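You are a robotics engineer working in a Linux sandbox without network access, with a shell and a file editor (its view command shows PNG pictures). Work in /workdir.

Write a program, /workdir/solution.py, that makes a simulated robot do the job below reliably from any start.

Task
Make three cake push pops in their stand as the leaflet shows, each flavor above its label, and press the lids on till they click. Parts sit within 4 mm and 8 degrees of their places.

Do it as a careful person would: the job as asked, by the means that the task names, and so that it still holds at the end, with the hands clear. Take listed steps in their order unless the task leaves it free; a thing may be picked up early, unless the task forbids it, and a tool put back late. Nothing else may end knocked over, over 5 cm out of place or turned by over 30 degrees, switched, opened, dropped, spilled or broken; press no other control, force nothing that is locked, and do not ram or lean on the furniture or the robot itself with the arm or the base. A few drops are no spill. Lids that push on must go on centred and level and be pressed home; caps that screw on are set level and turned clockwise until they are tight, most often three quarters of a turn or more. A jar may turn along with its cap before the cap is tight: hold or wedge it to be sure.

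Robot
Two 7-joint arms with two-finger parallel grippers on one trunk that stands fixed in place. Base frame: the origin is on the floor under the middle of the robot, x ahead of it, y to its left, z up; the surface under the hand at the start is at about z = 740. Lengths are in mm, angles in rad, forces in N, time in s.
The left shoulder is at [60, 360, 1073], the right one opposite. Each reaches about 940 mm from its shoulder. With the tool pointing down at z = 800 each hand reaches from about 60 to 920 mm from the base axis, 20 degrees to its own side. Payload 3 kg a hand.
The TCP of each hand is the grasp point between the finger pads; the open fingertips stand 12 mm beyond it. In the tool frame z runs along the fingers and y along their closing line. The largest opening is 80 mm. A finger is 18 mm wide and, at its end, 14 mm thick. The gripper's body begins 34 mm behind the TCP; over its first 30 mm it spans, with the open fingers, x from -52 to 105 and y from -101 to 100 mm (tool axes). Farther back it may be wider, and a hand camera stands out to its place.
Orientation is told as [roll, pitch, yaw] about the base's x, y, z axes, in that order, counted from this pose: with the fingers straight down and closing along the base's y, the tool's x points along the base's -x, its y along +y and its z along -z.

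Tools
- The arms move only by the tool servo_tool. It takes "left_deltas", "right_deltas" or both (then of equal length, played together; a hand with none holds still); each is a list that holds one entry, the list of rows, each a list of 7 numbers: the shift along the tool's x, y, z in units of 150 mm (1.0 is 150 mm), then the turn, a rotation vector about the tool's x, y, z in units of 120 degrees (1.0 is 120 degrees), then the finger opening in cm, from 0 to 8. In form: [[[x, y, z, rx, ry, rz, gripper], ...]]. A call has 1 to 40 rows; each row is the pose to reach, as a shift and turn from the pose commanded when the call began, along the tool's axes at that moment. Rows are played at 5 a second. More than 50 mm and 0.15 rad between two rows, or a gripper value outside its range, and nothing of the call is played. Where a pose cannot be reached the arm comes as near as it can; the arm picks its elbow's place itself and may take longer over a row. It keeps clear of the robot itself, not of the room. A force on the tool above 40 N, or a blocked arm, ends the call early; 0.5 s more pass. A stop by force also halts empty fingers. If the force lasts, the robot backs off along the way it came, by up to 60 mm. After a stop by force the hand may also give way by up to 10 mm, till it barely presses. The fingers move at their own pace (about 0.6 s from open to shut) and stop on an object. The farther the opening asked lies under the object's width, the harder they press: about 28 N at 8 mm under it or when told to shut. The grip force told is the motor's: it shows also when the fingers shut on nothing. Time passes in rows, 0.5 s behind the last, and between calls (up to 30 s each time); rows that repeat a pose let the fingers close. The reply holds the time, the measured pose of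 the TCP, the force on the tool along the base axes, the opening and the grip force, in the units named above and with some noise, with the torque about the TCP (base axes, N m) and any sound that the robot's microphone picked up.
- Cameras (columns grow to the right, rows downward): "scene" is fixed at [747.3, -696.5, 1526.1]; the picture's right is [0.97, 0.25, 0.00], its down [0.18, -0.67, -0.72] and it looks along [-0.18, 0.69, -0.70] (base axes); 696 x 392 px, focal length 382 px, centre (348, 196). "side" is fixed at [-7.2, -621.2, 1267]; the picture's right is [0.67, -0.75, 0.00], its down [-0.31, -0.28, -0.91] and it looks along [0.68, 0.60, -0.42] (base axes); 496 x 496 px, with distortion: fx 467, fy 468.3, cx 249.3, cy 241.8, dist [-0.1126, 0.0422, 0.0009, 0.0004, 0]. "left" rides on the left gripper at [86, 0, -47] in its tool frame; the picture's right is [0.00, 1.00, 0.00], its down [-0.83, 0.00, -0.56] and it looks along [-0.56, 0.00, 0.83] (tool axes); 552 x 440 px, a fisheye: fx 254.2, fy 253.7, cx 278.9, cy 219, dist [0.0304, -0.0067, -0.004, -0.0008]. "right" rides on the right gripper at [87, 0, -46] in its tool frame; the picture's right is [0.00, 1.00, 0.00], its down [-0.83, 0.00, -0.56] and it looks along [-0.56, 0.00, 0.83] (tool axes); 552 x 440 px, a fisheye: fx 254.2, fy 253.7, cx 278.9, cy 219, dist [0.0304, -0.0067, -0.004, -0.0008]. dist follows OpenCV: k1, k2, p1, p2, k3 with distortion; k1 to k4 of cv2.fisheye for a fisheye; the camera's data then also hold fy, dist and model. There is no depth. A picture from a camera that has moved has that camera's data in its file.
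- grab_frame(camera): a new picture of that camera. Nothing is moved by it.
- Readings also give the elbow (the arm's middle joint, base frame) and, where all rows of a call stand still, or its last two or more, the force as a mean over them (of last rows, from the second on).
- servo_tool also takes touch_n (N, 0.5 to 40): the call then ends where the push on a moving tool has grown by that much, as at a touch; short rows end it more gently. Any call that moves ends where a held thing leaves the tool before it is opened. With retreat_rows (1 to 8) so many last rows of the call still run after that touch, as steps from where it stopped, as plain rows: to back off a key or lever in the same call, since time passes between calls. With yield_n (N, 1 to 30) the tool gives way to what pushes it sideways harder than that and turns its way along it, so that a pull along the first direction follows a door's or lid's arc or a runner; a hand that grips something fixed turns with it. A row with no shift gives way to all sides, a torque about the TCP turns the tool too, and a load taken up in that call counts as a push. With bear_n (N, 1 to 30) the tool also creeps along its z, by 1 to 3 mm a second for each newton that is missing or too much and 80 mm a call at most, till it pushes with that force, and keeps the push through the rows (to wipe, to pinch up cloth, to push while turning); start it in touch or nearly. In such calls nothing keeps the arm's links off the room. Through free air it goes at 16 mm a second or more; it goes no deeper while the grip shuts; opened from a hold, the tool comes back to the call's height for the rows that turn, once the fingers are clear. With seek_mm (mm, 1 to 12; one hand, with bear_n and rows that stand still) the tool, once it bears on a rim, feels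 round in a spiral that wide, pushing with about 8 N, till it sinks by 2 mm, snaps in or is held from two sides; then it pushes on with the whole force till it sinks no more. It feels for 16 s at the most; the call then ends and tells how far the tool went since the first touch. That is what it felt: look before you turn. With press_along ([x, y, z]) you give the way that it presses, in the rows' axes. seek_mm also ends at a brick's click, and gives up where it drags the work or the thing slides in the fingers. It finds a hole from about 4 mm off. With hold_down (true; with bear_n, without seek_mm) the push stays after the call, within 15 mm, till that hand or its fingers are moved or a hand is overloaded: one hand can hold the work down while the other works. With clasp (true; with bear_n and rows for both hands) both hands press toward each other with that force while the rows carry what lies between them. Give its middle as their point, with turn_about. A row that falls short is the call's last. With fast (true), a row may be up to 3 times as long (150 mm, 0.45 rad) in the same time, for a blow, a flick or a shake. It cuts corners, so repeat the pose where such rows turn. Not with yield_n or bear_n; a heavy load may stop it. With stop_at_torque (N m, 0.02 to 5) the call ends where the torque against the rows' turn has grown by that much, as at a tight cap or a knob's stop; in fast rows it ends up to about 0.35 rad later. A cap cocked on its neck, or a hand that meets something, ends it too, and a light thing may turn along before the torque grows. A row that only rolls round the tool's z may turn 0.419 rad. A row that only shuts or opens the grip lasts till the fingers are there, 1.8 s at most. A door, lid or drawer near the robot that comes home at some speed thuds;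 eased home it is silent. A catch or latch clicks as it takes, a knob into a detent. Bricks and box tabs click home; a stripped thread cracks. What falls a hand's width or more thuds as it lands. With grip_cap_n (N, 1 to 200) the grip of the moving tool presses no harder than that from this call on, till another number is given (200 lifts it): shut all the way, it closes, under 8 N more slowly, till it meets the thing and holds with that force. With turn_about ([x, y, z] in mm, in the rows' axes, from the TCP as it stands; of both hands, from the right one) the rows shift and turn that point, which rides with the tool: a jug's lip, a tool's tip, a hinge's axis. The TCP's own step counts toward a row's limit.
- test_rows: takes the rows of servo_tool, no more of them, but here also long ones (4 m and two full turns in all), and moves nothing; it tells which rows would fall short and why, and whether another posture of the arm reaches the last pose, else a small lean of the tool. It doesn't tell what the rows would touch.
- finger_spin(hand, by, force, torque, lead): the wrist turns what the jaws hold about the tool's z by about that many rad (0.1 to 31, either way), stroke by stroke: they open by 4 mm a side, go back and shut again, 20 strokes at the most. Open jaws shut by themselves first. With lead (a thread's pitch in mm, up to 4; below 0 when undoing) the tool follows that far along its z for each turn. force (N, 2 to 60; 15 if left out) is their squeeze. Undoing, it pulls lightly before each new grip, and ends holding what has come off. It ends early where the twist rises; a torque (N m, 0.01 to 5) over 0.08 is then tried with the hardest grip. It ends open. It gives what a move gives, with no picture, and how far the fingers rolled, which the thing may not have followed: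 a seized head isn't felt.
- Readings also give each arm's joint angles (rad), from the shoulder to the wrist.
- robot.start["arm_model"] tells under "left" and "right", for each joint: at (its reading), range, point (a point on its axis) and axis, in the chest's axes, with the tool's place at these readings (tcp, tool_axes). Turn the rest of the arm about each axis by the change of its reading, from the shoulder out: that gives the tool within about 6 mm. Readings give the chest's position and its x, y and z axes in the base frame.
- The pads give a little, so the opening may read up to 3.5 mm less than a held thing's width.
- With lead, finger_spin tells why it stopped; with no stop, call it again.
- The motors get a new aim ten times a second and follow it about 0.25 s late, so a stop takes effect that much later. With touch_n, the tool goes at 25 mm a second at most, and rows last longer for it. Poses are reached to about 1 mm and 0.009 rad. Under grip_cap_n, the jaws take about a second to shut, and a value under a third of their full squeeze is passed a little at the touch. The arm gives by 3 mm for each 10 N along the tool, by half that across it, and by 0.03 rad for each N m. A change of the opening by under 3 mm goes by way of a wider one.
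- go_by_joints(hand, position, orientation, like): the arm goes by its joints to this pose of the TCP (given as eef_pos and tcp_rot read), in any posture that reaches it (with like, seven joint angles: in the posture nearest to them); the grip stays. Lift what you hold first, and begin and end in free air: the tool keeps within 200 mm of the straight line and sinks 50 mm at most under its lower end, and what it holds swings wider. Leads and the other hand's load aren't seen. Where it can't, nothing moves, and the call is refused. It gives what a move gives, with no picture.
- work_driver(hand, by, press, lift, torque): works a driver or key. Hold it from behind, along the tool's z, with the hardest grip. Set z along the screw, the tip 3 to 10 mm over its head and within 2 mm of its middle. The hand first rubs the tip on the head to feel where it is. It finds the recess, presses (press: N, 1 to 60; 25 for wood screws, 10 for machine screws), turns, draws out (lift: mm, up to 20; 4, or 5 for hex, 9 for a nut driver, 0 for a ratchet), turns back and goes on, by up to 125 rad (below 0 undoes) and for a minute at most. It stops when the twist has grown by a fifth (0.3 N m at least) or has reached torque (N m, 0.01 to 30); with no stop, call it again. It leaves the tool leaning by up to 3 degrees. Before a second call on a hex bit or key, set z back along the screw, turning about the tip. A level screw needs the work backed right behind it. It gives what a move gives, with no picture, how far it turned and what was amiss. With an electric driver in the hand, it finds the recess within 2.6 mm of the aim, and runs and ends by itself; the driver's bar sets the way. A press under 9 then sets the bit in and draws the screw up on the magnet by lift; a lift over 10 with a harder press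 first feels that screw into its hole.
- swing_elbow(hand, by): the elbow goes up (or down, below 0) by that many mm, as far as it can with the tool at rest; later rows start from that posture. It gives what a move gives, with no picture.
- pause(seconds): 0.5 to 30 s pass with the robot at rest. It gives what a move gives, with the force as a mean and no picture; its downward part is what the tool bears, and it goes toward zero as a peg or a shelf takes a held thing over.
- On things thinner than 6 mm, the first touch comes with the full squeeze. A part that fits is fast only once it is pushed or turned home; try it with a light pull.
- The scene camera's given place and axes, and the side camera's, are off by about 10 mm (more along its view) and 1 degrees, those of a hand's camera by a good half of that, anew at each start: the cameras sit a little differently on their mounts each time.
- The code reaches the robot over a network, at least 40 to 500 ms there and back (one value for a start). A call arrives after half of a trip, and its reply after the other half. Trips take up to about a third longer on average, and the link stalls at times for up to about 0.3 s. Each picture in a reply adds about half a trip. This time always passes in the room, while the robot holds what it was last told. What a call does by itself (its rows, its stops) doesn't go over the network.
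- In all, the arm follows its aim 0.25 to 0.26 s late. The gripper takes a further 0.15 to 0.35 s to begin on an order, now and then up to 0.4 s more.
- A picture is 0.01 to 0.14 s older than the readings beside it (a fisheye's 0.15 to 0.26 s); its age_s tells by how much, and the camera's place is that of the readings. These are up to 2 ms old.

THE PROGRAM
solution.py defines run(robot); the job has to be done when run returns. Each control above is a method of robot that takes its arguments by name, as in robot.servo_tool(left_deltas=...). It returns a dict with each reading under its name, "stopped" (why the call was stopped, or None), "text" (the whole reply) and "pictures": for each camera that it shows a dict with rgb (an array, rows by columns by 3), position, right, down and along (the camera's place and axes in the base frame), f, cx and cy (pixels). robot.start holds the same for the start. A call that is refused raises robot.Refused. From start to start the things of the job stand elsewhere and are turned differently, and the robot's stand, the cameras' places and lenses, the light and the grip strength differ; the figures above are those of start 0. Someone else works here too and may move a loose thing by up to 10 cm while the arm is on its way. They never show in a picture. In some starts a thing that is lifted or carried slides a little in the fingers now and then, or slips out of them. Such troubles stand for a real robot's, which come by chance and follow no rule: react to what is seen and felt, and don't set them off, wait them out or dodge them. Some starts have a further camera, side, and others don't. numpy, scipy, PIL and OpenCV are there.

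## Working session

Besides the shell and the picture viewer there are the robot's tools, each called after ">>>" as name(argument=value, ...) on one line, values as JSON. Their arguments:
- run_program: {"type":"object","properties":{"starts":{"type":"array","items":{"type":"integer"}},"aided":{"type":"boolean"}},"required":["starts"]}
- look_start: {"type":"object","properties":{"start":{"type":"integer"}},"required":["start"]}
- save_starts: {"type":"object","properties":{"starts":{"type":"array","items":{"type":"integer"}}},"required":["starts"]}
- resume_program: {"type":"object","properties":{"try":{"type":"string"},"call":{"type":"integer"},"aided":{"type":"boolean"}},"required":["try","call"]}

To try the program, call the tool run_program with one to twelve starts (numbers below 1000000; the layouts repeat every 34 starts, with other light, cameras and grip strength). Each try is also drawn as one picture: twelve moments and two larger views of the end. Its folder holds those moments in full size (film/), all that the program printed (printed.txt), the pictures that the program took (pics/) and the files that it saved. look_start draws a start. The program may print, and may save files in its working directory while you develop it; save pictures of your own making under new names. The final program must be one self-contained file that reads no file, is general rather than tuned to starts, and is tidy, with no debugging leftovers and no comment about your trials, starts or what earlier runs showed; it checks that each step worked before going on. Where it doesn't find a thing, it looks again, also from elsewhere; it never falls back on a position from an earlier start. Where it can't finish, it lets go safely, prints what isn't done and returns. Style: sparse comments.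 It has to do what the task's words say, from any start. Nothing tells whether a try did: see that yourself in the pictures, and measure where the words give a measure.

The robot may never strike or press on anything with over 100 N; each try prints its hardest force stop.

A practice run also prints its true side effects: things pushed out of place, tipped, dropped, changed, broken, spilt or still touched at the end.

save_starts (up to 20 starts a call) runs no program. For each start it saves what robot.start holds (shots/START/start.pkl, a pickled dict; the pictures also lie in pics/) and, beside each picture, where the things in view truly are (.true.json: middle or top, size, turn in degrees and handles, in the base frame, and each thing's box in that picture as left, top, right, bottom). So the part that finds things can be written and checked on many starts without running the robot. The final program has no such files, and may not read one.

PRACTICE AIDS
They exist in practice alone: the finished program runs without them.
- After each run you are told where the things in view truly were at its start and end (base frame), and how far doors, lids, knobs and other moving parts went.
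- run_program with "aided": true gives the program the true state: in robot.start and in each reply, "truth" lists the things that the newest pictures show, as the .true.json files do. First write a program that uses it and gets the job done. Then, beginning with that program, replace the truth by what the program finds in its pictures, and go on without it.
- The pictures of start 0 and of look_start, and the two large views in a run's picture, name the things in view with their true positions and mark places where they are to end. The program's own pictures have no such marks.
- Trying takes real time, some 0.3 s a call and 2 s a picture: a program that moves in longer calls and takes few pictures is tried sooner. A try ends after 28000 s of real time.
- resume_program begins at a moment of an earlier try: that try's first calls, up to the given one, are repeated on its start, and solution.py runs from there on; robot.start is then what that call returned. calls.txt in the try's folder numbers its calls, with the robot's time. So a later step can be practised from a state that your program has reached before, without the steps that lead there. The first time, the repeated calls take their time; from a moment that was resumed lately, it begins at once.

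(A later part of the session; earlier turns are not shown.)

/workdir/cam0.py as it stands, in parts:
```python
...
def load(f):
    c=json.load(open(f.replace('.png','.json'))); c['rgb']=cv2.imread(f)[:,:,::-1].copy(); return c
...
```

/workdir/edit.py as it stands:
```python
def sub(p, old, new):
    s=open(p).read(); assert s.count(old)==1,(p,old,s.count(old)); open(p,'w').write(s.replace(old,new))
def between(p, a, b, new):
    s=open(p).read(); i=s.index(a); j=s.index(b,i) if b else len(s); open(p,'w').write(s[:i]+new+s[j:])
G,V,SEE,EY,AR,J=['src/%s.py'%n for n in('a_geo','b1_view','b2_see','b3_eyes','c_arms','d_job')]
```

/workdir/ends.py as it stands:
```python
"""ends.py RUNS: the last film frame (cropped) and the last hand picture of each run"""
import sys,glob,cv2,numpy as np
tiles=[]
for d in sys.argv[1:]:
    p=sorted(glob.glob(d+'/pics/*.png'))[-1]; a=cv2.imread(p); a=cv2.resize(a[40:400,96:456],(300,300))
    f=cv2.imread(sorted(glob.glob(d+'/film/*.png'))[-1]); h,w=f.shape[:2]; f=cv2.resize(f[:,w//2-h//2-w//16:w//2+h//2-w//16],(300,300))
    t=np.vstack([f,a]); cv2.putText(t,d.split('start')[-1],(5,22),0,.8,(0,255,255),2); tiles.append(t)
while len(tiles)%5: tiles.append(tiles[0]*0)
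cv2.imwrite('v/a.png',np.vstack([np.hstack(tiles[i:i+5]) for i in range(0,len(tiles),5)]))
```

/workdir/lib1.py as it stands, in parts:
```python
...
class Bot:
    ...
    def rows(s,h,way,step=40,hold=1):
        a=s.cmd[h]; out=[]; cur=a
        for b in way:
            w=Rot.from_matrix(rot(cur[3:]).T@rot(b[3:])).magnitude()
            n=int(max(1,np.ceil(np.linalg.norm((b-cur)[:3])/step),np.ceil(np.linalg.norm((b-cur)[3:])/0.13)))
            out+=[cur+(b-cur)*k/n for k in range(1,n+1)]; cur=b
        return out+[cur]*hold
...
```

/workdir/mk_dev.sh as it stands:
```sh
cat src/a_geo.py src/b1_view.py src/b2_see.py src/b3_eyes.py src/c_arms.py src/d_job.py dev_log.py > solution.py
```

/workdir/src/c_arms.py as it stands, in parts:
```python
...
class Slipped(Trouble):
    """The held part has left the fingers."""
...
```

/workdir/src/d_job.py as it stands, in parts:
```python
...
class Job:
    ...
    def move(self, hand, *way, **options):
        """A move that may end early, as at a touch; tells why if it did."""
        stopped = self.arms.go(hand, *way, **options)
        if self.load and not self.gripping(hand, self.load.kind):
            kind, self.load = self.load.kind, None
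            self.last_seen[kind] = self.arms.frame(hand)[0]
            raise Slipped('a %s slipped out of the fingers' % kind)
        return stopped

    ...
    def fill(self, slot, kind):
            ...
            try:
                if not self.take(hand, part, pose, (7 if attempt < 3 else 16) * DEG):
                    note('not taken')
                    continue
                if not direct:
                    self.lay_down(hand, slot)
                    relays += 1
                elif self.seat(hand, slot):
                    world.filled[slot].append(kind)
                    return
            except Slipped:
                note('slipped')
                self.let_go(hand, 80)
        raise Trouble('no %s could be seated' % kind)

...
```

View /workdir/v/a.png

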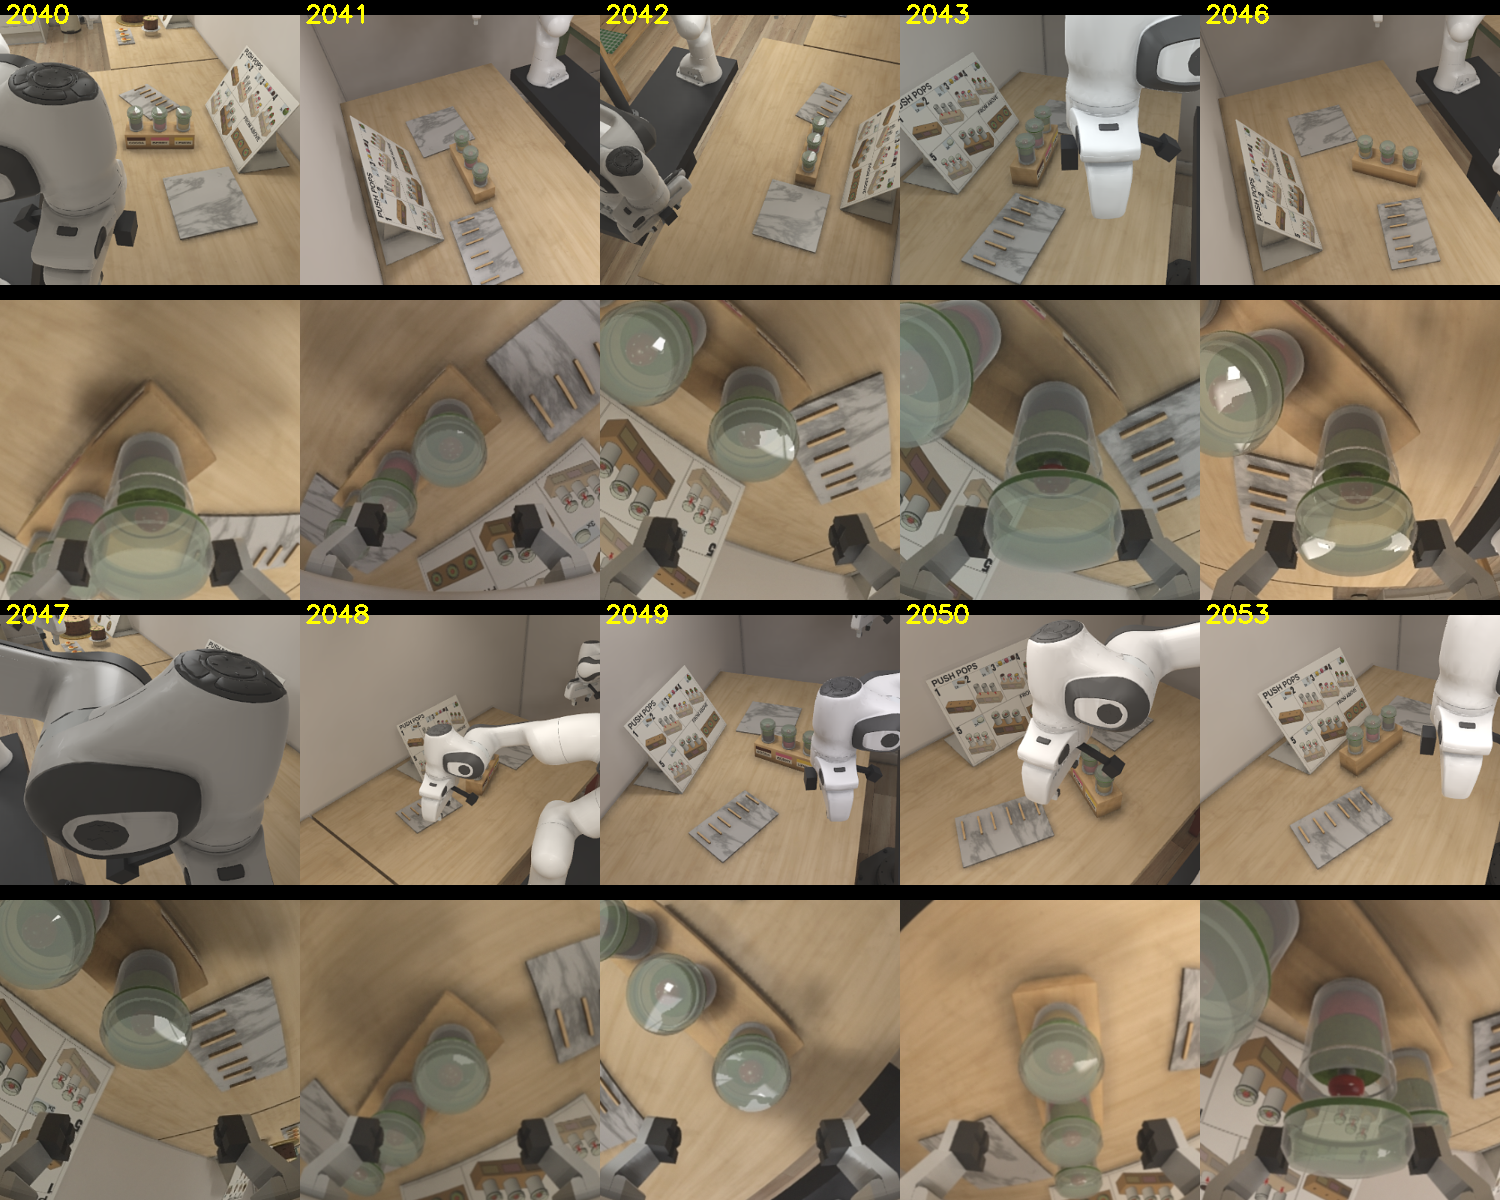

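```bash
cd /workdir && cat > t_land.py <<'E'
import pickle,glob,sys,numpy as np
np.set_printoptions(precision=0,suppress=True,linewidth=200)
A=np.array; runs=0; rows=[]
for d in sorted(glob.glob('runs/0*_start*')):
    try: L=pickle.load(open(d+'/log.pkl','rb'))
    except Exception: continue
    if not isinstance(L,list) or not L or not isinstance(L[0],dict) or 'type' not in L[0]: continue
    if any(e['type']=='note' and e['what'][0]=='drop' for e in L): continue
    st=[t for e in L for t in (e.get('truth') or []) if t['name'].endswith('stand')]
    if not st: continue
    runs+=1; c=A(st[0]['centre']); a=np.radians(st[0]['yaw']); R=A([[np.cos(a),np.sin(a)],[-np.sin(a),np.cos(a)]]); kind=None
    for i,e in enumerate(L):
        if e['type']=='note':
            if e['what'][0] in('plan','clear'): kind=e['what'][1]
            continue
        if e['type']=='servo_tool' and 'left the tool' in (e['reply'].get('stopped') or '') and kind:
            p=A(e['reply'][e['hand']+'_eef_pos'])
            before=[t for f in L[:i] for t in (f.get('truth') or []) if kind in t['name'] and 'board' not in t['name']]
            new=[t for f in L[i:i+60] for t in (f.get('truth') or []) if kind in t['name'] and 'board' not in t['name'] and all(np.linalg.norm(A(t['centre'])-b['centre'])>2.5 for b in before)]
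            rows.append((d[5:],kind,np.r_[R@(p-c)[:2],p[2]],new and np.r_[R@(A(new[0]['centre'])-c)[:2],new[0]['centre'][2],new[0]['tilt']]))
print(runs,'runs',len(rows),'slips')
for r in rows:
    if abs(r[2][0])<190 and abs(r[2][1])<110 or not len(r[3]): print(*r)
E
python t_land.py
```

```text
63 runs 31 slips
010_start0 moss [ 98. -39. 931.] [ 125. -105.  757.  129.]
011_start18 cocoa [ 62. 107. 930.] [ 99. 136. 752.   0.]
011_start18 lid [ -2.  30. 957.] [-18. 152. 756.  10.]
011_start23 lid [154.  95. 783.] [148.  93. 757.  11.]
013_start15 cocoa [ -47. -100.  826.] [ -49. -100.  814.    0.]
013_start26 moss [ 36.  85. 831.] [ 38.  89. 822.   0.]
013_start9 moss [-139.   92.  930.] [-206.  210.  769.    0.]
017_start27 berry [185. -53. 765.] [185. -54. 813.   0.]
017_start3 lid [  4.  -1. 914.] [151. -26. 765. 123.]
026_start1059 moss [  4.  70. 928.] [114. 152. 761.   0.]
```

```bash
cd /workdir && python - <<'E'
exec(open('edit.py').read())
sub(J,'''            raise Slipped('a %s slipped out of the fingers' % kind)
''','''            print('Slipped out of the fingers:', kind)
            raise Slipped('the part is no longer held')
''')
sub(J,'''                    world.filled[slot].append(kind)
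                    return
''','''                    world.filled[slot].append(kind)
                    return
                else:
                    print('Not seated, trying again:', kind)
''')
E
sed -n '/def fill/,/def clear_the_way/p' src/d_job.py; sh mk_dev.sh && python -c "import solution"
```

```text
    def fill(self, slot, kind):
        """Seats a part of this kind, laying it down first where it can't be grasped as it has to be held."""
        world, relays = self.world, 0
        for attempt in range(16):
            if self.stand_in_doubt:
                self.check_stand()
            self.find_missing(kind)
            parts = [part for part in world.of_kind(kind) if part.centre[2] > DECK] or world.of_kind(kind)
            (cost, hand, pose), part = min(((direct_grasp(world, p, slot), p) for p in parts), key=lambda o: o[0][0])
            direct = cost < (BLOCKED if relays else 10)
            if not direct:
                (cost, hand, pose), part = min(((relay_grasp(world, p), p) for p in parts), key=lambda o: o[0][0])
            note('plan', kind, slot, direct, cost, hand, pose)
            if not direct and cost > BLOCKED / 2 and part.lying and self.pull_out(part):
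                continue
            if cost > 3 * BLOCKED:
                raise Trouble('a %s is out of reach' % kind)
            try:
                if not self.take(hand, part, pose, (7 if attempt < 3 else 16) * DEG):
                    note('not taken')
                    continue
                if not direct:
                    self.lay_down(hand, slot)
                    relays += 1
                elif self.seat(hand, slot):
                    world.filled[slot].append(kind)
                    return
                else:
                    print('Not seated, trying again:', kind)
            except Slipped:
                note('slipped')
                self.let_go(hand, 80)
        raise Trouble('no %s could be seated' % kind)

    def clear_the_way(self):
```

>>> run_program(starts=[3074,3075,3076,3079,3080,3081,3082,3083,3086,3087,3088,3089], aided=true)

```text
start 3074: the program ran to its end; ended at 735 s after 263 calls; force stops 0; side effects: none; picture: runs/028_start3074/film.png
truly, at the start (base frame, mm): push pop stand middle [556.0, 235.0, 775.0], turned 180.0 degrees; push pop tube middle [596.0, 439.0, 773.0], turned -124.0 degrees; push pop tube middle [642.0, 507.0, 773.0], turned -124.0 degrees; push pop tube middle [691.0, 578.0, 773.0], turned -124.0 degrees; cocoa sponge round middle [390.0, 44.0, 752.0], turned -39.0 degrees; berry sponge round middle [777.0, 142.0, 752.0], turned 131.0 degrees; lemon sponge round middle [654.0, 6.0, 760.0], turned 91.0 degrees; moss sponge round middle [616.0, -63.0, 769.0], turned -7.0 degrees; moss sponge round middle [852.0, -134.0, 761.0], turned -165.0 degrees; moss sponge round middle [488.0, -179.0, 761.0], turned 154.0 degrees; push pop lid middle [746.0, -80.0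, 760.0], turned -90.0 degrees; push pop lid middle [680.0, 109.0, 752.0], turned 109.0 degrees; push pop lid middle [518.0, -257.0, 752.0], turned -173.0 degrees; marble tube board middle [648.0, 505.0, 748.0], turned -124.0 degrees; marble sponge board middle [668.0, -80.0, 744.0], turned -90.0 degrees
truly, at the end (base frame, mm): push pop stand middle [556.0, 235.0, 775.0], turned 180.0 degrees; push pop tube middle [641.0, 234.0, 814.0], turned -161.0 degrees; push pop tube middle [555.0, 235.0, 814.0], turned -160.0 degrees; push pop tube middle [470.0, 236.0, 814.0], turned -176.0 degrees; cocoa sponge round middle [641.0, 234.0, 826.0], turned -38.0 degrees; berry sponge round middle [556.0, 234.0, 826.0], turned -148.0 degrees; lemon sponge round middle [470.0, 236.0, 826.0], turned 91.0 degrees; moss sponge round middle [641.0, 233.0, 860.0], turned -7.0 degrees; moss sponge round middle [469.0, 237.0, 860.0], turned -8.0 degrees; moss sponge round middle [555.0, 236.0, 860.0], turned -162.0 degrees; push pop lid middle [555.0, 235.0, 882.0], turned -91.0 degrees; push pop lid middle [641.0, 234.0, 882.0], turned 110.0 degrees; push pop lid middle [470.0, 236.0, 882.0], turned 127.0 degrees; marble tube board middle [648.0, 505.0, 748.0], turned -124.0 degrees

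start 3075: the program ran to its end; ended at 923 s after 323 calls; force stops 0; side effects: none; picture: runs/028_start3075/film.png
truly, at the start (base frame, mm): push pop stand middle [629.0, 159.0, 775.0], turned -83.0 degrees; push pop tube middle [697.0, 390.0, 773.0], turned -94.0 degrees; push pop tube middle [702.0, 472.0, 773.0], turned -94.0 degrees; push pop tube middle [707.0, 558.0, 773.0], turned -94.0 degrees; cocoa sponge round middle [524.0, 193.0, 752.0], turned 91.0 degrees; berry sponge round middle [514.0, -301.0, 752.0], turned 145.0 degrees; lemon sponge round middle [436.0, -87.0, 752.0], turned 76.0 degrees; moss sponge round middle [580.0, -62.0, 769.0], turned -47.0 degrees; moss sponge round middle [585.0, -310.0, 761.0], turned -80.0 degrees; moss sponge round middle [725.0, -297.0, 761.0], turned -18.0 degrees; push pop lid middle [750.0, 88.0, 752.0], turned -107.0 degrees; push pop lid middle [649.0, -193.0, 760.0], turned -141.0 degrees; push pop lid middle [863.0, -118.0, 752.0], turned -31.0 degrees; marble sponge board middle [668.0, -130.0, 744.0], turned -90.0 degrees; marble tube board middle [708.0, 474.0, 748.0], turned -94.0 degrees
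truly, at the end (base frame, mm): push pop stand middle [629.0, 159.0, 775.0], turned -83.0 degrees; push pop tube middle [639.0, 74.0, 814.0], turned 132.0 degrees; push pop tube middle [619.0, 243.0, 814.0], turned -152.0 degrees; push pop tube middle [630.0, 159.0, 814.0], turned 172.0 degrees; cocoa sponge round middle [618.0, 244.0, 826.0], turned 143.0 degrees; berry sponge round middle [631.0, 161.0, 826.0], turned 86.0 degrees; lemon sponge round middle [640.0, 73.0, 826.0], turned 76.0 degrees; moss sponge round middle [641.0, 75.0, 860.0], turned -48.0 degrees; moss sponge round middle [620.0, 244.0, 860.0], turned 122.0 degrees; moss sponge round middle [631.0, 161.0, 860.0], turned -57.0 degrees; push pop lid middle [639.0, 74.0, 882.0], turned -93.0 degrees; push pop lid middle [630.0, 159.0, 882.0], turned 158.0 degrees; push pop lid middle [619.0, 243.0, 882.0], turned -16.0 degrees

start 3076: the program ran to its end; ended at 731 s after 275 calls; force stops 0; side effects: none; picture: runs/028_start3076/film.png
truly, at the start (base frame, mm): push pop stand middle [648.0, 339.0, 775.0], turned -4.0 degrees; push pop tube middle [640.0, 474.0, 773.0], turned -68.0 degrees; push pop tube middle [609.0, 550.0, 773.0], turned -68.0 degrees; push pop tube middle [576.0, 630.0, 773.0], turned -68.0 degrees; cocoa sponge round middle [543.0, -9.0, 759.0], turned -14.0 degrees; berry sponge round middle [617.0, 161.0, 752.0], turned 126.0 degrees; lemon sponge round middle [668.0, -29.0, 760.0], turned 94.0 degrees; moss sponge round middle [442.0, 235.0, 761.0], turned 128.0 degrees; moss sponge round middle [759.0, 214.0, 761.0], turned 106.0 degrees; moss sponge round middle [858.0, -22.0, 761.0], turned 83.0 degrees; push pop lid middle [762.0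, 130.0, 752.0], turned 165.0 degrees; push pop lid middle [693.0, -113.0, 760.0], turned 96.0 degrees; push pop lid middle [691.0, -220.0, 752.0], turned -125.0 degrees; marble sponge board middle [668.0, -30.0, 744.0], turned -90.0 degrees; marble tube board middle [613.0, 554.0, 748.0], turned -68.0 degrees
truly, at the end (base frame, mm): push pop stand middle [648.0, 339.0, 775.0], turned -4.0 degrees; push pop tube middle [733.0, 333.0, 814.0], turned -140.0 degrees; push pop tube middle [648.0, 338.0, 814.0], turned -139.0 degrees; push pop tube middle [562.0, 344.0, 814.0], turned -147.0 degrees; cocoa sponge round middle [561.0, 343.0, 826.0], turned -15.0 degrees; berry sponge round middle [648.0, 339.0, 826.0], turned 122.0 degrees; lemon sponge round middle [733.0, 334.0, 826.0], turned 91.0 degrees; moss sponge round middle [648.0, 338.0, 860.0], turned 125.0 degrees; moss sponge round middle [733.0, 332.0, 860.0], turned 104.0 degrees; moss sponge round middle [561.0, 344.0, 860.0], turned 140.0 degrees; push pop lid middle [733.0, 333.0, 882.0], turned 162.0 degrees; push pop lid middle [648.0, 338.0, 882.0], turned -5.0 degrees; push pop lid middle [562.0, 344.0, 882.0], turned -92.0 degrees; marble tube board middle [613.0, 554.0, 748.0], turned -68.0 degrees

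start 3079: the program ran to its end; ended at 984 s after 345 calls; force stops 0; side effects: none; picture: runs/028_start3079/film.png
truly, at the start (base frame, mm): push pop stand middle [682.0, 139.0, 775.0], turned -89.0 degrees; push pop tube middle [608.0, 342.0, 773.0], turned -97.0 degrees; push pop tube middle [618.0, 423.0, 773.0], turned -97.0 degrees; push pop tube middle [628.0, 509.0, 773.0], turned -97.0 degrees; cocoa sponge round middle [748.0, -129.0, 760.0], turned -108.0 degrees; berry sponge round middle [567.0, 20.0, 752.0], turned 97.0 degrees; lemon sponge round middle [579.0, -204.0, 760.0], turned -4.0 degrees; moss sponge round middle [446.0, 129.0, 761.0], turned 77.0 degrees; moss sponge round middle [722.0, -193.0, 769.0], turned -79.0 degrees; moss sponge round middle [436.0, 35.0, 761.0], turned -99.0 degrees; push pop lid middle [539.0, 152.0, 752.0], turned 103.0 degrees; push pop lid middle [668.0, -293.0, 756.0], turned -111.0 degrees; push pop lid middle [871.0, -171.0, 752.0], turned 125.0 degrees; marble sponge board middle [685.0, -154.0, 744.0], turned -96.0 degrees; marble tube board middle [624.0, 424.0, 748.0], turned -97.0 degrees; push pop leaflet middle [881.0, 220.0, 873.0], turned -101.0 degrees
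truly, at the end (base frame, mm): push pop stand middle [682.0, 139.0, 775.0], turned -89.0 degrees; push pop tube middle [681.0, 224.0, 814.0], turned -151.0 degrees; push pop tube middle [682.0, 53.0, 814.0], turned -170.0 degrees; push pop tube middle [682.0, 139.0, 814.0], turned 140.0 degrees; cocoa sponge round middle [681.0, 223.0, 826.0], turned -173.0 degrees; berry sponge round middle [681.0, 137.0, 826.0], turned 98.0 degrees; lemon sponge round middle [682.0, 53.0, 826.0], turned -26.0 degrees; moss sponge round middle [681.0, 223.0, 860.0], turned 78.0 degrees; moss sponge round middle [682.0, 53.0, 860.0], turned -86.0 degrees; moss sponge round middle [683.0, 138.0, 860.0], turned -99.0 degrees; push pop lid middle [682.0, 53.0, 882.0], turned 77.0 degrees; push pop lid middle [682.0, 139.0, 882.0], turned -143.0 degrees; push pop lid middle [681.0, 224.0, 882.0], turned 60.0 degrees; marble tube board middle [624.0, 424.0, 748.0], turned -97.0 degrees
Slipped out of the fingers: cocoa
Slipped out of the fingers: lid

start 3080: the program ran to its end; ended at 813 s after 283 calls; force stops 0; side effects: none; picture: runs/028_start3080/film.png
truly, at the start (base frame, mm): push pop stand middle [672.0, 164.0, 775.0], turned 93.0 degrees; push pop tube middle [684.0, 364.0, 773.0], turned -87.0 degrees; push pop tube middle [680.0, 446.0, 773.0], turned -87.0 degrees; push pop tube middle [676.0, 532.0, 773.0], turned -87.0 degrees; cocoa sponge round middle [419.0, -25.0, 752.0], turned 80.0 degrees; berry sponge round middle [817.0, -316.0, 752.0], turned -27.0 degrees; lemon sponge round middle [601.0, -124.0, 760.0], turned 53.0 degrees; moss sponge round middle [770.0, 109.0, 761.0], turned 60.0 degrees; moss sponge round middle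 [490.0, -194.0, 761.0], turned -70.0 degrees; moss sponge round middle [605.0, -47.0, 769.0], turned -115.0 degrees; push pop lid middle [509.0, 173.0, 752.0], turned -162.0 degrees; push pop lid middle [776.0, -138.0, 760.0], turned 70.0 degrees; push pop lid middle [560.0, 63.0, 752.0], turned -41.0 degrees; marble sponge board middle [678.0, -134.0, 744.0], turned -89.0 degrees
truly, at the end (base frame, mm): push pop stand middle [672.0, 164.0, 775.0], turned 93.0 degrees; push pop tube middle [676.0, 79.0, 814.0], turned 136.0 degrees; push pop tube middle [671.0, 163.0, 814.0], turned 142.0 degrees; push pop tube middle [667.0, 249.0, 814.0], turned -165.0 degrees; cocoa sponge round middle [674.0, 79.0, 826.0], turned 82.0 degrees; berry sponge round middle [671.0, 164.0, 826.0], turned 88.0 degrees; lemon sponge round middle [667.0, 248.0, 826.0], turned 58.0 degrees; moss sponge round middle [666.0, 249.0, 860.0], turned 63.0 degrees; moss sponge round middle [670.0, 164.0, 860.0], turned -67.0 degrees; moss sponge round middle [674.0, 77.0, 860.0], turned -112.0 degrees; push pop lid middle [667.0, 249.0, 882.0], turned 177.0 degrees; push pop lid middle [676.0, 79.0, 882.0], turned 36.0 degrees; push pop lid middle [671.0, 163.0, 882.0], turned -65.0 degrees

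start 3081: the program ran to its end; ended at 889 s after 311 calls; force stops 0; side effects: none; picture: runs/028_start3081/film.png
truly, at the start (base frame, mm): push pop stand middle [633.0, 131.0, 775.0], turned -89.0 degrees; push pop tube middle [566.0, 373.0, 773.0], turned -112.0 degrees; push pop tube middle [596.0, 449.0, 773.0], turned -112.0 degrees; push pop tube middle [628.0, 529.0, 773.0], turned -112.0 degrees; cocoa sponge round middle [538.0, 106.0, 752.0], turned -2.0 degrees; berry sponge round middle [777.0, -337.0, 752.0], turned 53.0 degrees; lemon sponge round middle [748.0, 76.0, 752.0], turned -131.0 degrees; moss sponge round middle [482.0, -105.0, 761.0], turned 144.0 degrees; moss sponge round middle [609.0, -355.0, 761.0], turned -104.0 degrees; moss sponge round middle [658.0, -59.0, 769.0], turned -15.0 degrees; push pop lid middle [783.0, -203.0, 760.0], turned 114.0 degrees; push pop lid middle [599.0, -170.0, 760.0], turned -180.0 degrees; push pop lid middle [539.0, -257.0, 756.0], turned 44.0 degrees; marble sponge board middle [668.0, -130.0, 744.0], turned -90.0 degrees; marble tube board middle [603.0, 449.0, 748.0], turned -112.0 degrees
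truly, at the end (base frame, mm): push pop stand middle [633.0, 131.0, 775.0], turned -89.0 degrees; push pop tube middle [632.0, 216.0, 814.0], turned -157.0 degrees; push pop tube middle [634.0, 46.0, 814.0], turned -174.0 degrees; push pop tube middle [633.0, 132.0, 814.0], turned 139.0 degrees; cocoa sponge round middle [631.0, 216.0, 826.0], turned 28.0 degrees; berry sponge round middle [632.0, 132.0, 826.0], turned 58.0 degrees; lemon sponge round middle [632.0, 47.0, 826.0], turned -130.0 degrees; moss sponge round middle [633.0, 132.0, 860.0], turned 145.0 degrees; moss sponge round middle [631.0, 218.0, 860.0], turned 94.0 degrees; moss sponge round middle [633.0, 47.0, 860.0], turned -16.0 degrees; push pop lid middle [634.0, 46.0, 882.0], turned 78.0 degrees; push pop lid middle [633.0, 132.0, 882.0], turned 141.0 degrees; push pop lid middle [632.0, 216.0, 882.0], turned 54.0 degrees; marble tube board middle [603.0, 449.0, 748.0], turned -112.0 degrees
Slipped out of the fingers: moss
Slipped out of the fingers: lid

start 3082: the program ran to its end; ended at 744 s after 263 calls; force stops 0; side effects: none; picture: runs/028_start3082/film.png
truly, at the start (base frame, mm): push pop stand middle [675.0, 151.0, 775.0], turned -169.0 degrees; push pop tube middle [563.0, 360.0, 773.0], turned -69.0 degrees; push pop tube middle [533.0, 436.0, 773.0], turned -69.0 degrees; push pop tube middle [502.0, 516.0, 773.0], turned -69.0 degrees; cocoa sponge round middle [517.0, -103.0, 752.0], turned -159.0 degrees; berry sponge round middle [646.0, -68.0, 760.0], turned -114.0 degrees; lemon sponge round middle [484.0, -209.0, 752.0], turned 37.0 degrees; moss sponge round middle [653.0, -304.0, 761.0], turned -101.0 degrees; moss sponge round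 middle [769.0, 46.0, 761.0], turned -70.0 degrees; moss sponge round middle [741.0, -200.0, 769.0], turned -30.0 degrees; push pop lid middle [632.0, -167.0, 760.0], turned -153.0 degrees; push pop lid middle [746.0, -52.0, 760.0], turned -90.0 degrees; push pop lid middle [854.0, -189.0, 752.0], turned -67.0 degrees; marble sponge board middle [668.0, -130.0, 744.0], turned -90.0 degrees; marble tube board middle [538.0, 440.0, 748.0], turned -69.0 degrees
truly, at the end (base frame, mm): push pop stand middle [675.0, 151.0, 775.0], turned -169.0 degrees; push pop tube middle [675.0, 152.0, 814.0], turned -153.0 degrees; push pop tube middle [591.0, 135.0, 814.0], turned -154.0 degrees; push pop tube middle [758.0, 167.0, 814.0], turned -169.0 degrees; cocoa sponge round middle [759.0, 167.0, 826.0], turned -154.0 degrees; berry sponge round middle [675.0, 151.0, 826.0], turned -111.0 degrees; lemon sponge round middle [591.0, 135.0, 826.0], turned 41.0 degrees; moss sponge round middle [589.0, 135.0, 860.0], turned -95.0 degrees; moss sponge round middle [759.0, 167.0, 860.0], turned -67.0 degrees; moss sponge round middle [673.0, 151.0, 860.0], turned -94.0 degrees; push pop lid middle [675.0, 152.0, 882.0], turned -150.0 degrees; push pop lid middle [758.0, 167.0, 882.0], turned -94.0 degrees; push pop lid middle [591.0, 135.0, 882.0], turned -67.0 degrees; marble tube board middle [538.0, 440.0, 748.0], turned -69.0 degrees

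start 3083: the program ran to its end; ended at 754 s after 287 calls; force stops 0; side effects: none; picture: runs/028_start3083/film.png
truly, at the start (base frame, mm): push pop stand middle [658.0, -50.0, 775.0], turned -90.0 degrees; push pop tube middle [652.0, 184.0, 773.0], turned -92.0 degrees; push pop tube middle [655.0, 266.0, 773.0], turned -92.0 degrees; push pop tube middle [659.0, 352.0, 773.0], turned -92.0 degrees; cocoa sponge round middle [630.0, -536.0, 752.0], turned -165.0 degrees; berry sponge round middle [656.0, -230.0, 760.0], turned 51.0 degrees; lemon sponge round middle [467.0, -224.0, 752.0], turned -134.0 degrees; moss sponge round middle [618.0, -400.0, 769.0], turned -4.0 degrees; moss sponge round middle [748.0, 13.0, 761.0], turned -69.0 degrees; moss sponge round middle [481.0, -319.0, 761.0], turned -63.0 degrees; push pop lid middle [753.0, -202.0, 758.0], turned -70.0 degrees; push pop lid middle [542.0, -80.0, 752.0], turned -40.0 degrees; push pop lid middle [946.0, -370.0, 752.0], turned -10.0 degrees; marble tube board middle [661.0, 268.0, 748.0], turned -92.0 degrees; push pop leaflet middle [917.0, -31.0, 873.0], turned -91.0 degrees; marble sponge board middle [668.0, -330.0, 744.0], turned -90.0 degrees
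truly, at the end (base frame, mm): push pop stand middle [658.0, -50.0, 775.0], turned -90.0 degrees; push pop tube middle [657.0, 35.0, 814.0], turned -167.0 degrees; push pop tube middle [659.0, -49.0, 814.0], turned 151.0 degrees; push pop tube middle [657.0, -136.0, 814.0], turned 169.0 degrees; cocoa sponge round middle [657.0, 36.0, 826.0], turned -163.0 degrees; berry sponge round middle [658.0, -50.0, 826.0], turned 50.0 degrees; lemon sponge round middle [658.0, -136.0, 826.0], turned -133.0 degrees; moss sponge round middle [658.0, -135.0, 860.0], turned -4.0 degrees; moss sponge round middle [656.0, 35.0, 860.0], turned -70.0 degrees; moss sponge round middle [657.0, -49.0, 860.0], turned -64.0 degrees; push pop lid middle [659.0, -49.0, 882.0], turned -78.0 degrees; push pop lid middle [657.0, -136.0, 882.0], turned -25.0 degrees; push pop lid middle [657.0, 35.0, 882.0], turned -144.0 degrees

start 3086: the program ran to its end; ended at 1095 s after 371 calls; force stops 0; side effects: none; picture: runs/028_start3086/film.png
truly, at the start (base frame, mm): push pop stand middle [725.0, 89.0, 775.0], turned -90.0 degrees; push pop tube middle [712.0, 331.0, 773.0], turned -82.0 degrees; push pop tube middle [701.0, 413.0, 773.0], turned -82.0 degrees; push pop tube middle [689.0, 498.0, 773.0], turned -82.0 degrees; cocoa sponge round middle [891.0, -253.0, 752.0], turned -49.0 degrees; berry sponge round middle [516.0, -343.0, 752.0], turned 12.0 degrees; lemon sponge round middle [516.0, -151.0, 752.0], turned 60.0 degrees; moss sponge round middle [814.0, 53.0, 761.0], turned 47.0 degrees; moss sponge round middle [595.0, 160.0, 761.0], turned 104.0 degrees; moss sponge round middle [509.0, -262.0, 761.0], turned 135.0 degrees; push pop lid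 middle [653.0, -96.0, 760.0], turned -139.0 degrees; push pop lid middle [773.0, -98.0, 760.0], turned -180.0 degrees; push pop lid middle [793.0, -294.0, 760.0], turned -111.0 degrees; marble sponge board middle [718.0, -180.0, 744.0], turned -90.0 degrees; marble tube board middle [706.0, 415.0, 748.0], turned -82.0 degrees
truly, at the end (base frame, mm): push pop stand middle [725.0, 89.0, 775.0], turned -90.0 degrees; push pop tube middle [724.0, 89.0, 814.0], turned -161.0 degrees; push pop tube middle [725.0, 174.0, 814.0], turned -159.0 degrees; push pop tube middle [726.0, 5.0, 814.0], turned -13.0 degrees; cocoa sponge round middle [725.0, 175.0, 826.0], turned -3.0 degrees; berry sponge round middle [723.0, 89.0, 826.0], turned -176.0 degrees; lemon sponge round middle [726.0, 4.0, 826.0], turned 90.0 degrees; moss sponge round middle [724.0, 174.0, 860.0], turned -146.0 degrees; moss sponge round middle [726.0, 4.0, 860.0], turned 156.0 degrees; moss sponge round middle [724.0, 89.0, 860.0], turned 139.0 degrees; push pop lid middle [724.0, 89.0, 882.0], turned -100.0 degrees; push pop lid middle [725.0, 174.0, 882.0], turned 118.0 degrees; push pop lid middle [726.0, 5.0, 882.0], turned -69.0 degrees
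Slipped out of the fingers: berry
Not seated, trying again: berry
Slipped out of the fingers: moss

start 3087: the program ran to its end; ended at 995 s after 343 calls; force stops 0; side effects: none; picture: runs/028_start3087/film.png
truly, at the start (base frame, mm): push pop stand middle [530.0, 237.0, 775.0], turned -2.0 degrees; push pop tube middle [615.0, 385.0, 773.0], turned -69.0 degrees; push pop tube middle [586.0, 462.0, 773.0], turned -69.0 degrees; push pop tube middle [556.0, 543.0, 773.0], turned -69.0 degrees; cocoa sponge round middle [601.0, -326.0, 752.0], turned 106.0 degrees; berry sponge round middle [712.0, 177.0, 752.0], turned -139.0 degrees; lemon sponge round middle [736.0, -140.0, 760.0], turned -179.0 degrees; moss sponge round middle [436.0, -151.0, 761.0], turned 135.0 degrees; moss sponge round middle [505.0, -258.0, 761.0], turned 12.0 degrees; moss sponge round middle [648.0, -111.0, 769.0], turned -13.0 degrees; push pop lid middle [448.0, 25.0, 752.0], turned -69.0 degrees; push pop lid middle [631.0, 129.0, 752.0], turned -87.0 degrees; push pop lid middle [712.0, -333.0, 752.0], turned -54.0 degrees; marble sponge board middle [675.0, -130.0, 744.0], turned -90.0 degrees; marble tube board middle [591.0, 466.0, 748.0], turned -69.0 degrees
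truly, at the end (base frame, mm): push pop stand middle [530.0, 237.0, 775.0], turned -2.0 degrees; push pop tube middle [530.0, 237.0, 814.0], turned -161.0 degrees; push pop tube middle [445.0, 240.0, 814.0], turned -166.0 degrees; push pop tube middle [616.0, 234.0, 814.0], turned 176.0 degrees; cocoa sponge round middle [445.0, 240.0, 826.0], turned -74.0 degrees; berry sponge round middle [530.0, 237.0, 826.0], turned -141.0 degrees; lemon sponge round middle [615.0, 234.0, 826.0], turned 126.0 degrees; moss sponge round middle [529.0, 238.0, 860.0], turned 140.0 degrees; moss sponge round middle [444.0, 241.0, 860.0], turned -35.0 degrees; moss sponge round middle [615.0, 233.0, 860.0], turned -15.0 degrees; push pop lid middle [616.0, 234.0, 882.0], turned -71.0 degrees; push pop lid middle [445.0, 240.0, 882.0], turned -24.0 degrees; push pop lid middle [530.0, 237.0, 882.0], turned -71.0 degrees; marble tube board middle [591.0, 466.0, 748.0], turned -69.0 degrees
Slipped out of the fingers: cocoa
Slipped out of the fingers: cocoa
Not seated, trying again: lid

start 3088: the program ran to its end; ended at 965 s after 306 calls; force stops 0; side effects: none; picture: runs/028_start3088/film.png
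truly, at the start (base frame, mm): push pop stand middle [673.0, 221.0, 775.0], turned -91.0 degrees; push pop tube middle [658.0, 458.0, 773.0], turned -57.0 degrees; push pop tube middle [614.0, 527.0, 773.0], turned -57.0 degrees; push pop tube middle [568.0, 600.0, 773.0], turned -57.0 degrees; cocoa sponge round middle [780.0, 25.0, 760.0], turned -53.0 degrees; berry sponge round middle [773.0, 200.0, 752.0], turned 120.0 degrees; lemon sponge round middle [582.0, 144.0, 752.0], turned 126.0 degrees; moss sponge round middle [482.0, 232.0, 761.0], turned -65.0 degrees; moss sponge round middle [781.0, 320.0, 761.0], turned -158.0 degrees; moss sponge round middle [886.0, -106.0, 761.0], turned -52.0 degrees; push pop lid middle [666.0, -75.0, 760.0], turned 101.0 degrees; push pop lid middle [681.0, 16.0, 760.0], turned 110.0 degrees; push pop lid middle [438.0, -95.0, 752.0], turned 107.0 degrees; marble sponge board middle [668.0, -80.0, 744.0], turned -90.0 degrees; marble tube board middle [618.0, 532.0, 748.0], turned -57.0 degrees
truly, at the end (base frame, mm): push pop stand middle [673.0, 221.0, 775.0], turned -91.0 degrees; push pop tube middle [672.0, 222.0, 814.0], turned 147.0 degrees; push pop tube middle [675.0, 306.0, 814.0], turned -145.0 degrees; push pop tube middle [671.0, 135.0, 814.0], turned 174.0 degrees; cocoa sponge round middle [676.0, 305.0, 826.0], turned -132.0 degrees; berry sponge round middle [672.0, 222.0, 826.0], turned 118.0 degrees; lemon sponge round middle [670.0, 135.0, 826.0], turned 125.0 degrees; moss sponge round middle [671.0, 221.0, 860.0], turned -66.0 degrees; moss sponge round middle [670.0, 135.0, 860.0], turned -159.0 degrees; moss sponge round middle [674.0, 304.0, 860.0], turned 106.0 degrees; push pop lid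 middle [672.0, 222.0, 882.0], turned 145.0 degrees; push pop lid middle [671.0, 135.0, 882.0], turned 107.0 degrees; push pop lid middle [675.0, 306.0, 882.0], turned 110.0 degrees; marble tube board middle [618.0, 532.0, 748.0], turned -57.0 degrees
Slipped out of the fingers: lemon
Not seated, trying again: lemon

start 3089: the program ran to its end; ended at 874 s after 280 calls; force stops 0; side effects: none; picture: runs/028_start3089/film.png
truly, at the start (base frame, mm): push pop stand middle [547.0, 262.0, 775.0], turned 165.0 degrees; push pop tube middle [648.0, 427.0, 773.0], turned -71.0 degrees; push pop tube middle [622.0, 504.0, 773.0], turned -71.0 degrees; push pop tube middle [593.0, 586.0, 773.0], turned -71.0 degrees; cocoa sponge round middle [499.0, 149.0, 752.0], turned -68.0 degrees; berry sponge round middle [416.0, 48.0, 752.0], turned 79.0 degrees; lemon sponge round middle [626.0, 144.0, 752.0], turned -32.0 degrees; moss sponge round middle [618.0, -169.0, 769.0], turned 126.0 degrees; moss sponge round middle [777.0, 148.0, 761.0], turned 63.0 degrees; moss sponge round middle [672.0, -61.0, 769.0], turned 145.0 degrees; push pop lid middle [875.0, -170.0, 752.0], turned 49.0 degrees; push pop lid middle [636.0, -261.0, 752.0], turned 38.0 degrees; push pop lid middle [757.0, 67.0, 759.0], turned -115.0 degrees; marble tube board middle [627.0, 508.0, 748.0], turned -71.0 degrees; marble sponge board middle [683.0, -62.0, 744.0], turned -86.0 degrees
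truly, at the end (base frame, mm): push pop stand middle [547.0, 262.0, 775.0], turned 165.0 degrees; push pop tube middle [629.0, 239.0, 814.0], turned -151.0 degrees; push pop tube middle [547.0, 263.0, 814.0], turned -153.0 degrees; push pop tube middle [465.0, 283.0, 814.0], turned -161.0 degrees; cocoa sponge round middle [630.0, 239.0, 826.0], turned -69.0 degrees; berry sponge round middle [549.0, 262.0, 826.0], turned 79.0 degrees; lemon sponge round middle [465.0, 282.0, 826.0], turned -33.0 degrees; moss sponge round middle [465.0, 283.0, 860.0], turned -92.0 degrees; moss sponge round middle [629.0, 239.0, 860.0], turned 62.0 degrees; moss sponge round middle [548.0, 263.0, 860.0], turned 145.0 degrees; push pop lid middle [547.0, 263.0, 882.0], turned 154.0 degrees; push pop lid middle [629.0, 239.0, 882.0], turned -105.0 degrees; push pop lid middle [465.0, 283.0, 882.0], turned -5.0 degrees; marble tube board middle [627.0, 508.0, 748.0], turned -71.0 degrees
Not seated, trying again: lid
```

```bash
cd /workdir && python ev.py runs/028_* | sed 's/ snap p89[34]\.[0-9]/ ok/g' | cut -c1-620
```

```text
028_start3074 |tu |tu |tu held(3mm,1deg,q0.45)#73 short7#76 |co |be elbow(0.3>0.3,1mm)#106 |le |mo |mo |mo |li held(3mm,0deg,q0.58)#201 ok |li ok |li target(5mm,q0.43)#249 ok
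028_start3075 |tu |tu> |tu |tu> |tu short-3#106 |le seated([ 1 -3 -2],q0.49)#129 |be held(6mm,5deg,q0.64)#142 seated([-0 -6 -4],q0.15)#151 seated([-4  3 -3],q0.16)#157 perched([629 159 879],q0.68)#157 p899.0 |co seated([-1  0  1],q0.41)#183 |mo |mo |mo |li ok |li again(0.42,0.39)#275 snap p895.7 |li ok
028_start3076 |tu |tu |tu held(3mm,1deg,q0.45)#71 |le |be |co tilt20 tilt22 held(6mm,0deg,q0.62)#125 seated([-0  0 -4],q0.50)#130 |mo |mo |mo |li ok |li ok |li> |li ok
028_start3079 |tu |tu held(3mm,1deg,q0.47)#55 |tu> |tu |le seated([-1 -1 -0],q0.41)#115 |be |co SLIP#147@[463.0, 18.9, 926.1] thud slipped#147 s |co |mo held(4mm,0deg,q0.55)#187 |mo |mo |li held(6mm,0deg,q0.54)#246 ok |li tilt10 tilt9 short9#272 held(2mm,8deg,q0.57)#274 ok |li> elbow(0.3>0.3,3mm)#296 |li SLIP#315@[543.1, 200.0, 813.6] slipped#315 s |li held(5mm,0deg,q0.63)#331 ok
028_start3080 |tu |tu |tu target(1mm,q0.00)#77 |co held(2mm,8deg,q0.63)#98 held(1mm,6deg,q0.67)#100 seated([-1 -1 -3],q0.49)#107 |be held(4mm,0deg,q0.69)#120 |le |mo |mo |mo held(6mm,1deg,q0.58)#198 |li ok |li ok |li held(4mm,0deg,q0.54)#267 seated([-2  1  2],q0.54)#276 ok
028_start3081 |tu |tu short15#58 |tu> |tu |le held(4mm,0deg,q0.63)#105 |be |co seated([ 0 -1  0],q0.40)#149 |mo |mo |mo SLIP#198@[609.1, -355.2, 825.7] slipped#198 s |mo |li ok |li ok |li tilt10 tilt8 SLIP#280@[501.9, 179.7, 866.0] thud slipped#280 s |li ok
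028_start3082 |tu |tu |tu |co |be |le |mo |mo |mo |li ok |li ok |li held(2mm,6deg,q0.57)#249 ok
028_start3083 |tu short15#41 |tu |tu short47#76 |le |be |co |mo |mo |mo |li ok |li tilt13 tilt13 held(7mm,0deg,q0.63)#234 ok |li> held(3mm,15deg,q0.63)#255 |li seated([-0  3  2],q0.56)#280 ok
028_start3086 |tu> |tu |tu> |tu |tu> |tu |le |be thud SLIP#159@[613.0, 93.8, 931.9] slipped over the place#159 seated([-6 -1  4],q0.26)#162 seated([1 0 1],q0.14)#167 perched([723  88 885],q0.24)#167 s |be held(2mm,15deg,q0.65)#183 held(1mm,13deg,q0.70)#185 |co |mo |mo |mo>9 slipped#267 s |mo again(0.08,0.08)#277 nt#277 |mo |li ok |li ok |li ok
028_start3087 |tu |tu |tu |le |be |co SLIP#129@[519.9, -96.3, 828.2] untangle#129 slipped#130 s |co SLIP#146@[522.1, -51.4, 926.4] thud slipped#146 s |co tilt90 nt#159 |co> tilt89 tilt89 |co held(3mm,8deg,q0.62)#191 |mo |mo |mo |li ok |li ok |li held(2mm,24deg,q0.52)#313 regrasp#313 |li held(5mm,0deg,q0.54)#331 ok
028_start3088 |tu |tu |tu |le SLIP#91@[621.1, 138.0, 928.3] thud slipped over the place#91 seated([-3  3 -3],q0.22)#94 seated([-5 -1 -4],q0.23)#99 perched([667 139 905],q0.28)#99 s |le |be |co elbow(0.2>0.2,3mm)#145 held(5mm,0deg,q0.65)#147 |mo |mo again(0.08,0.08)#177 nt#177 |mo target(5mm,q0.51)#188 |mo> |mo target(4mm,q0.49)#228 |li ok |li ok |li target(4mm,q0.49)#294 ok
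028_start3089 |tu |tu short6#61 |tu |co |be |le |mo |mo |mo |li seated([ 2 -1  3],q0.58)#209 ok |li ok |li tilt13 tilt13 held(2mm,9deg,q0.51)#248 regrasp#248 |li held(2mm,6deg,q0.56)#266 ok
```

```bash
cd /workdir && cat dev_drop.py | head -50; python - <<'E'
import pickle,glob,sys,numpy as np
np.set_printoptions(precision=0,suppress=True,linewidth=200)
A=np.array; n=0
for d in sorted(glob.glob('runs/0*_start*')):
    try: L=pickle.load(open(d+'/log.pkl','rb'))
    except Exception: continue
    if not isinstance(L,list) or not L or not isinstance(L[0],dict) or 'type' not in L[0]: continue
    st=[t for e in L for t in (e.get('truth') or []) if t['name'].endswith('stand')]
    if not st: continue
    c=A(st[0]['centre']); a=np.radians(st[0]['yaw']); R=A([[np.cos(a),np.sin(a)],[-np.sin(a),np.cos(a)]])
    for i,e in enumerate(L):
        if e['type']=='note' and e['what'][0]=='drop':
            kind=e['what'][1]; p=A(e['what'][2])[:3]; n+=1
            before=[t for f in L[:i] for t in (f.get('truth') or []) if kind in t['name'] and 'board' not in t['name']]
            new=[t for f in L[i:i+80] for t in (f.get('truth') or []) if kind in t['name'] and 'board' not in t['name'] and all(np.linalg.norm(A(t['centre'])-b['centre'])>2.5 for b in before)]
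            q=R@(p-c)[:2]
            if (abs(q[0])<160 and abs(q[1])<75) or not new: print(d[5:],kind,np.r_[q,p[2]],new and np.r_[R@(A(new[0]['centre'])-c)[:2],new[0]['centre'][2],new[0]['tilt']])
print(n)
E
```

```text
RNG = np.random.default_rng()
DROPS = dict(left=6, near=.025, far=.003)
old_init, old_play = Job.__init__, Arms.play
def drop_init(self, robot):
    old_init(self, robot); self.arms.job = self; self.arms.dropped = {}
Job.__init__ = drop_init
def drop_play(self, hand, poses, **options):
    job = self.job
    if job.load and not options and DROPS['left'] and self.dropped.get(job.load.kind, 0) < (1 if job.load.kind in FLAVORS else 2):
        flat = poses[:, :3] * [1, 1, 0] + UP * DECK
        p = np.where(job.world.stand_distance(flat) < 25, DROPS['near'], DROPS['far']) * (poses[:, 2] > 830)
        p *= np.r_[0, np.linalg.norm(np.diff(poses[:, :3], axis=0), axis=1) > 3]
        hit = np.flatnonzero(RNG.random(len(p)) < p)
        if len(hit):
            k = hit[0]; DROPS['left'] -= 1; self.dropped[job.load.kind] = self.dropped.get(job.load.kind, 0) + 1
            poses = np.vstack([poses[:k + 1], poses[[k, k, k]]])[:40]
            position, axes = self.aim[hand]
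            turns = Rotation.from_matrix(axes.T @ tool_axes(poses)).as_rotvec()
            wide = np.where(np.arange(len(poses)) >= k - 2, min(self.width(hand) + 20, 80) / 10, 0)
            rows = np.column_stack([(poses[:, :3] - position) @ axes / 150, turns / (120 * DEG), wide])
            self.call('servo_tool', **{hand + '_deltas': [rows.tolist()]})
            self.opening[hand] = wide[-1] * 10
            self.sync(hand)
            note('drop', job.load.kind, self.goal[hand][:3])
            return 'dropped'
    return old_play(self, hand, poses, **options)
Arms.play = drop_play
old_lower = Job.lower
def tumble(self, hand, slot):
    kind = self.load.kind
    if kind != 'tube' and DROPS['tumbles'] and RNG.random() < .4 and self.arms.dropped.get(kind, 0) < (1 if kind in FLAVORS else 2):
        DROPS['tumbles'] -= 1; self.arms.dropped[kind] = self.arms.dropped.get(kind, 0) + 1
        poses, cost = seat_poses(self.world, hand, kind, slot, np.clip(held_slant(self.load), -.25, .25))
        self.travel(hand, shifted(poses[cost.argmin()], UP * RNG.uniform(35, 60) + RNG.uniform(18, 38) * heading(RNG.uniform(0, 7))))
        note('drop', kind, self.arms.goal[hand][:3])
        self.move(hand, opening=80, rest=5)
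    return old_lower(self, hand, slot)
Job.lower = tumble
DROPS.update(left=1, tumbles=5)
019_start0 berry [ 63. -50. 927.] [ 80. -64. 812.   0.]
019_start0 moss [ 93. -36. 929.] [ 336. -264.  821.    0.]
019_start0 lid [ 10. -41. 919.] [ -1.  -0. 957.   2.]
019_start10 moss [ -23.  -34. 1079.] []
019_start16 lid [  9. -62. 920.] [  15. -545.  752.    0.]
019_start5 tube [-81.  -6. 960.] [ 45. 181. 765.  90.]
019_start8 tube [ 86.  -0. 935.] [ 36.  79. 764.  90.]
019_start8 tube [-64.  47. 961.] [-32. 135. 826.  90.]
020_start10 tube [-83.  -9. 960.] [  47. -206.  833.   90.]
020_start10 lemon [111. -24. 938.] [ 207. -132.  752.    0.]
020_start10 moss [-110.  -22.  950.] [-200. -182.  757.  129.]
020_start10 moss [-71.  -9. 941.] [-70. -10. 899.   0.]
020_start10 lid [-94. -17. 937.] [-137. -251.  764.  128.]
020_start18 lemon [ 96. -25. 951.] [  71. -140.  752.    0.]
020_start18 lid [-113.   56.  937.] [-33. 374. 819.   0.]
020_start19 lemon [112.   6. 937.] [146.  20. 760.  90.]
020_start19 berry [ 13.  19. 936.] [ 35.  61. 763. 115.]
020_start23 tube [-110.   18.  959.] [-315.   -4.  835.   89.]
020_start27 cocoa [-97.  20. 935.] [-131.  130.  752.    0.]
020_start27 moss [-97.  25. 940.] [-96. 151. 761.   0.]
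020_start27 lid [-108.    7.  934.] [-186.    4.  752.  180.]
020_start32 lemon [ 72. -21. 931.] [ 105. -109.  760.   90.]
020_start32 moss [ 19.  -0. 937.] [242. 238. 822.   0.]
020_start32 lid [-19.  10. 945.] [-179.  158.  767.   39.]
63
```

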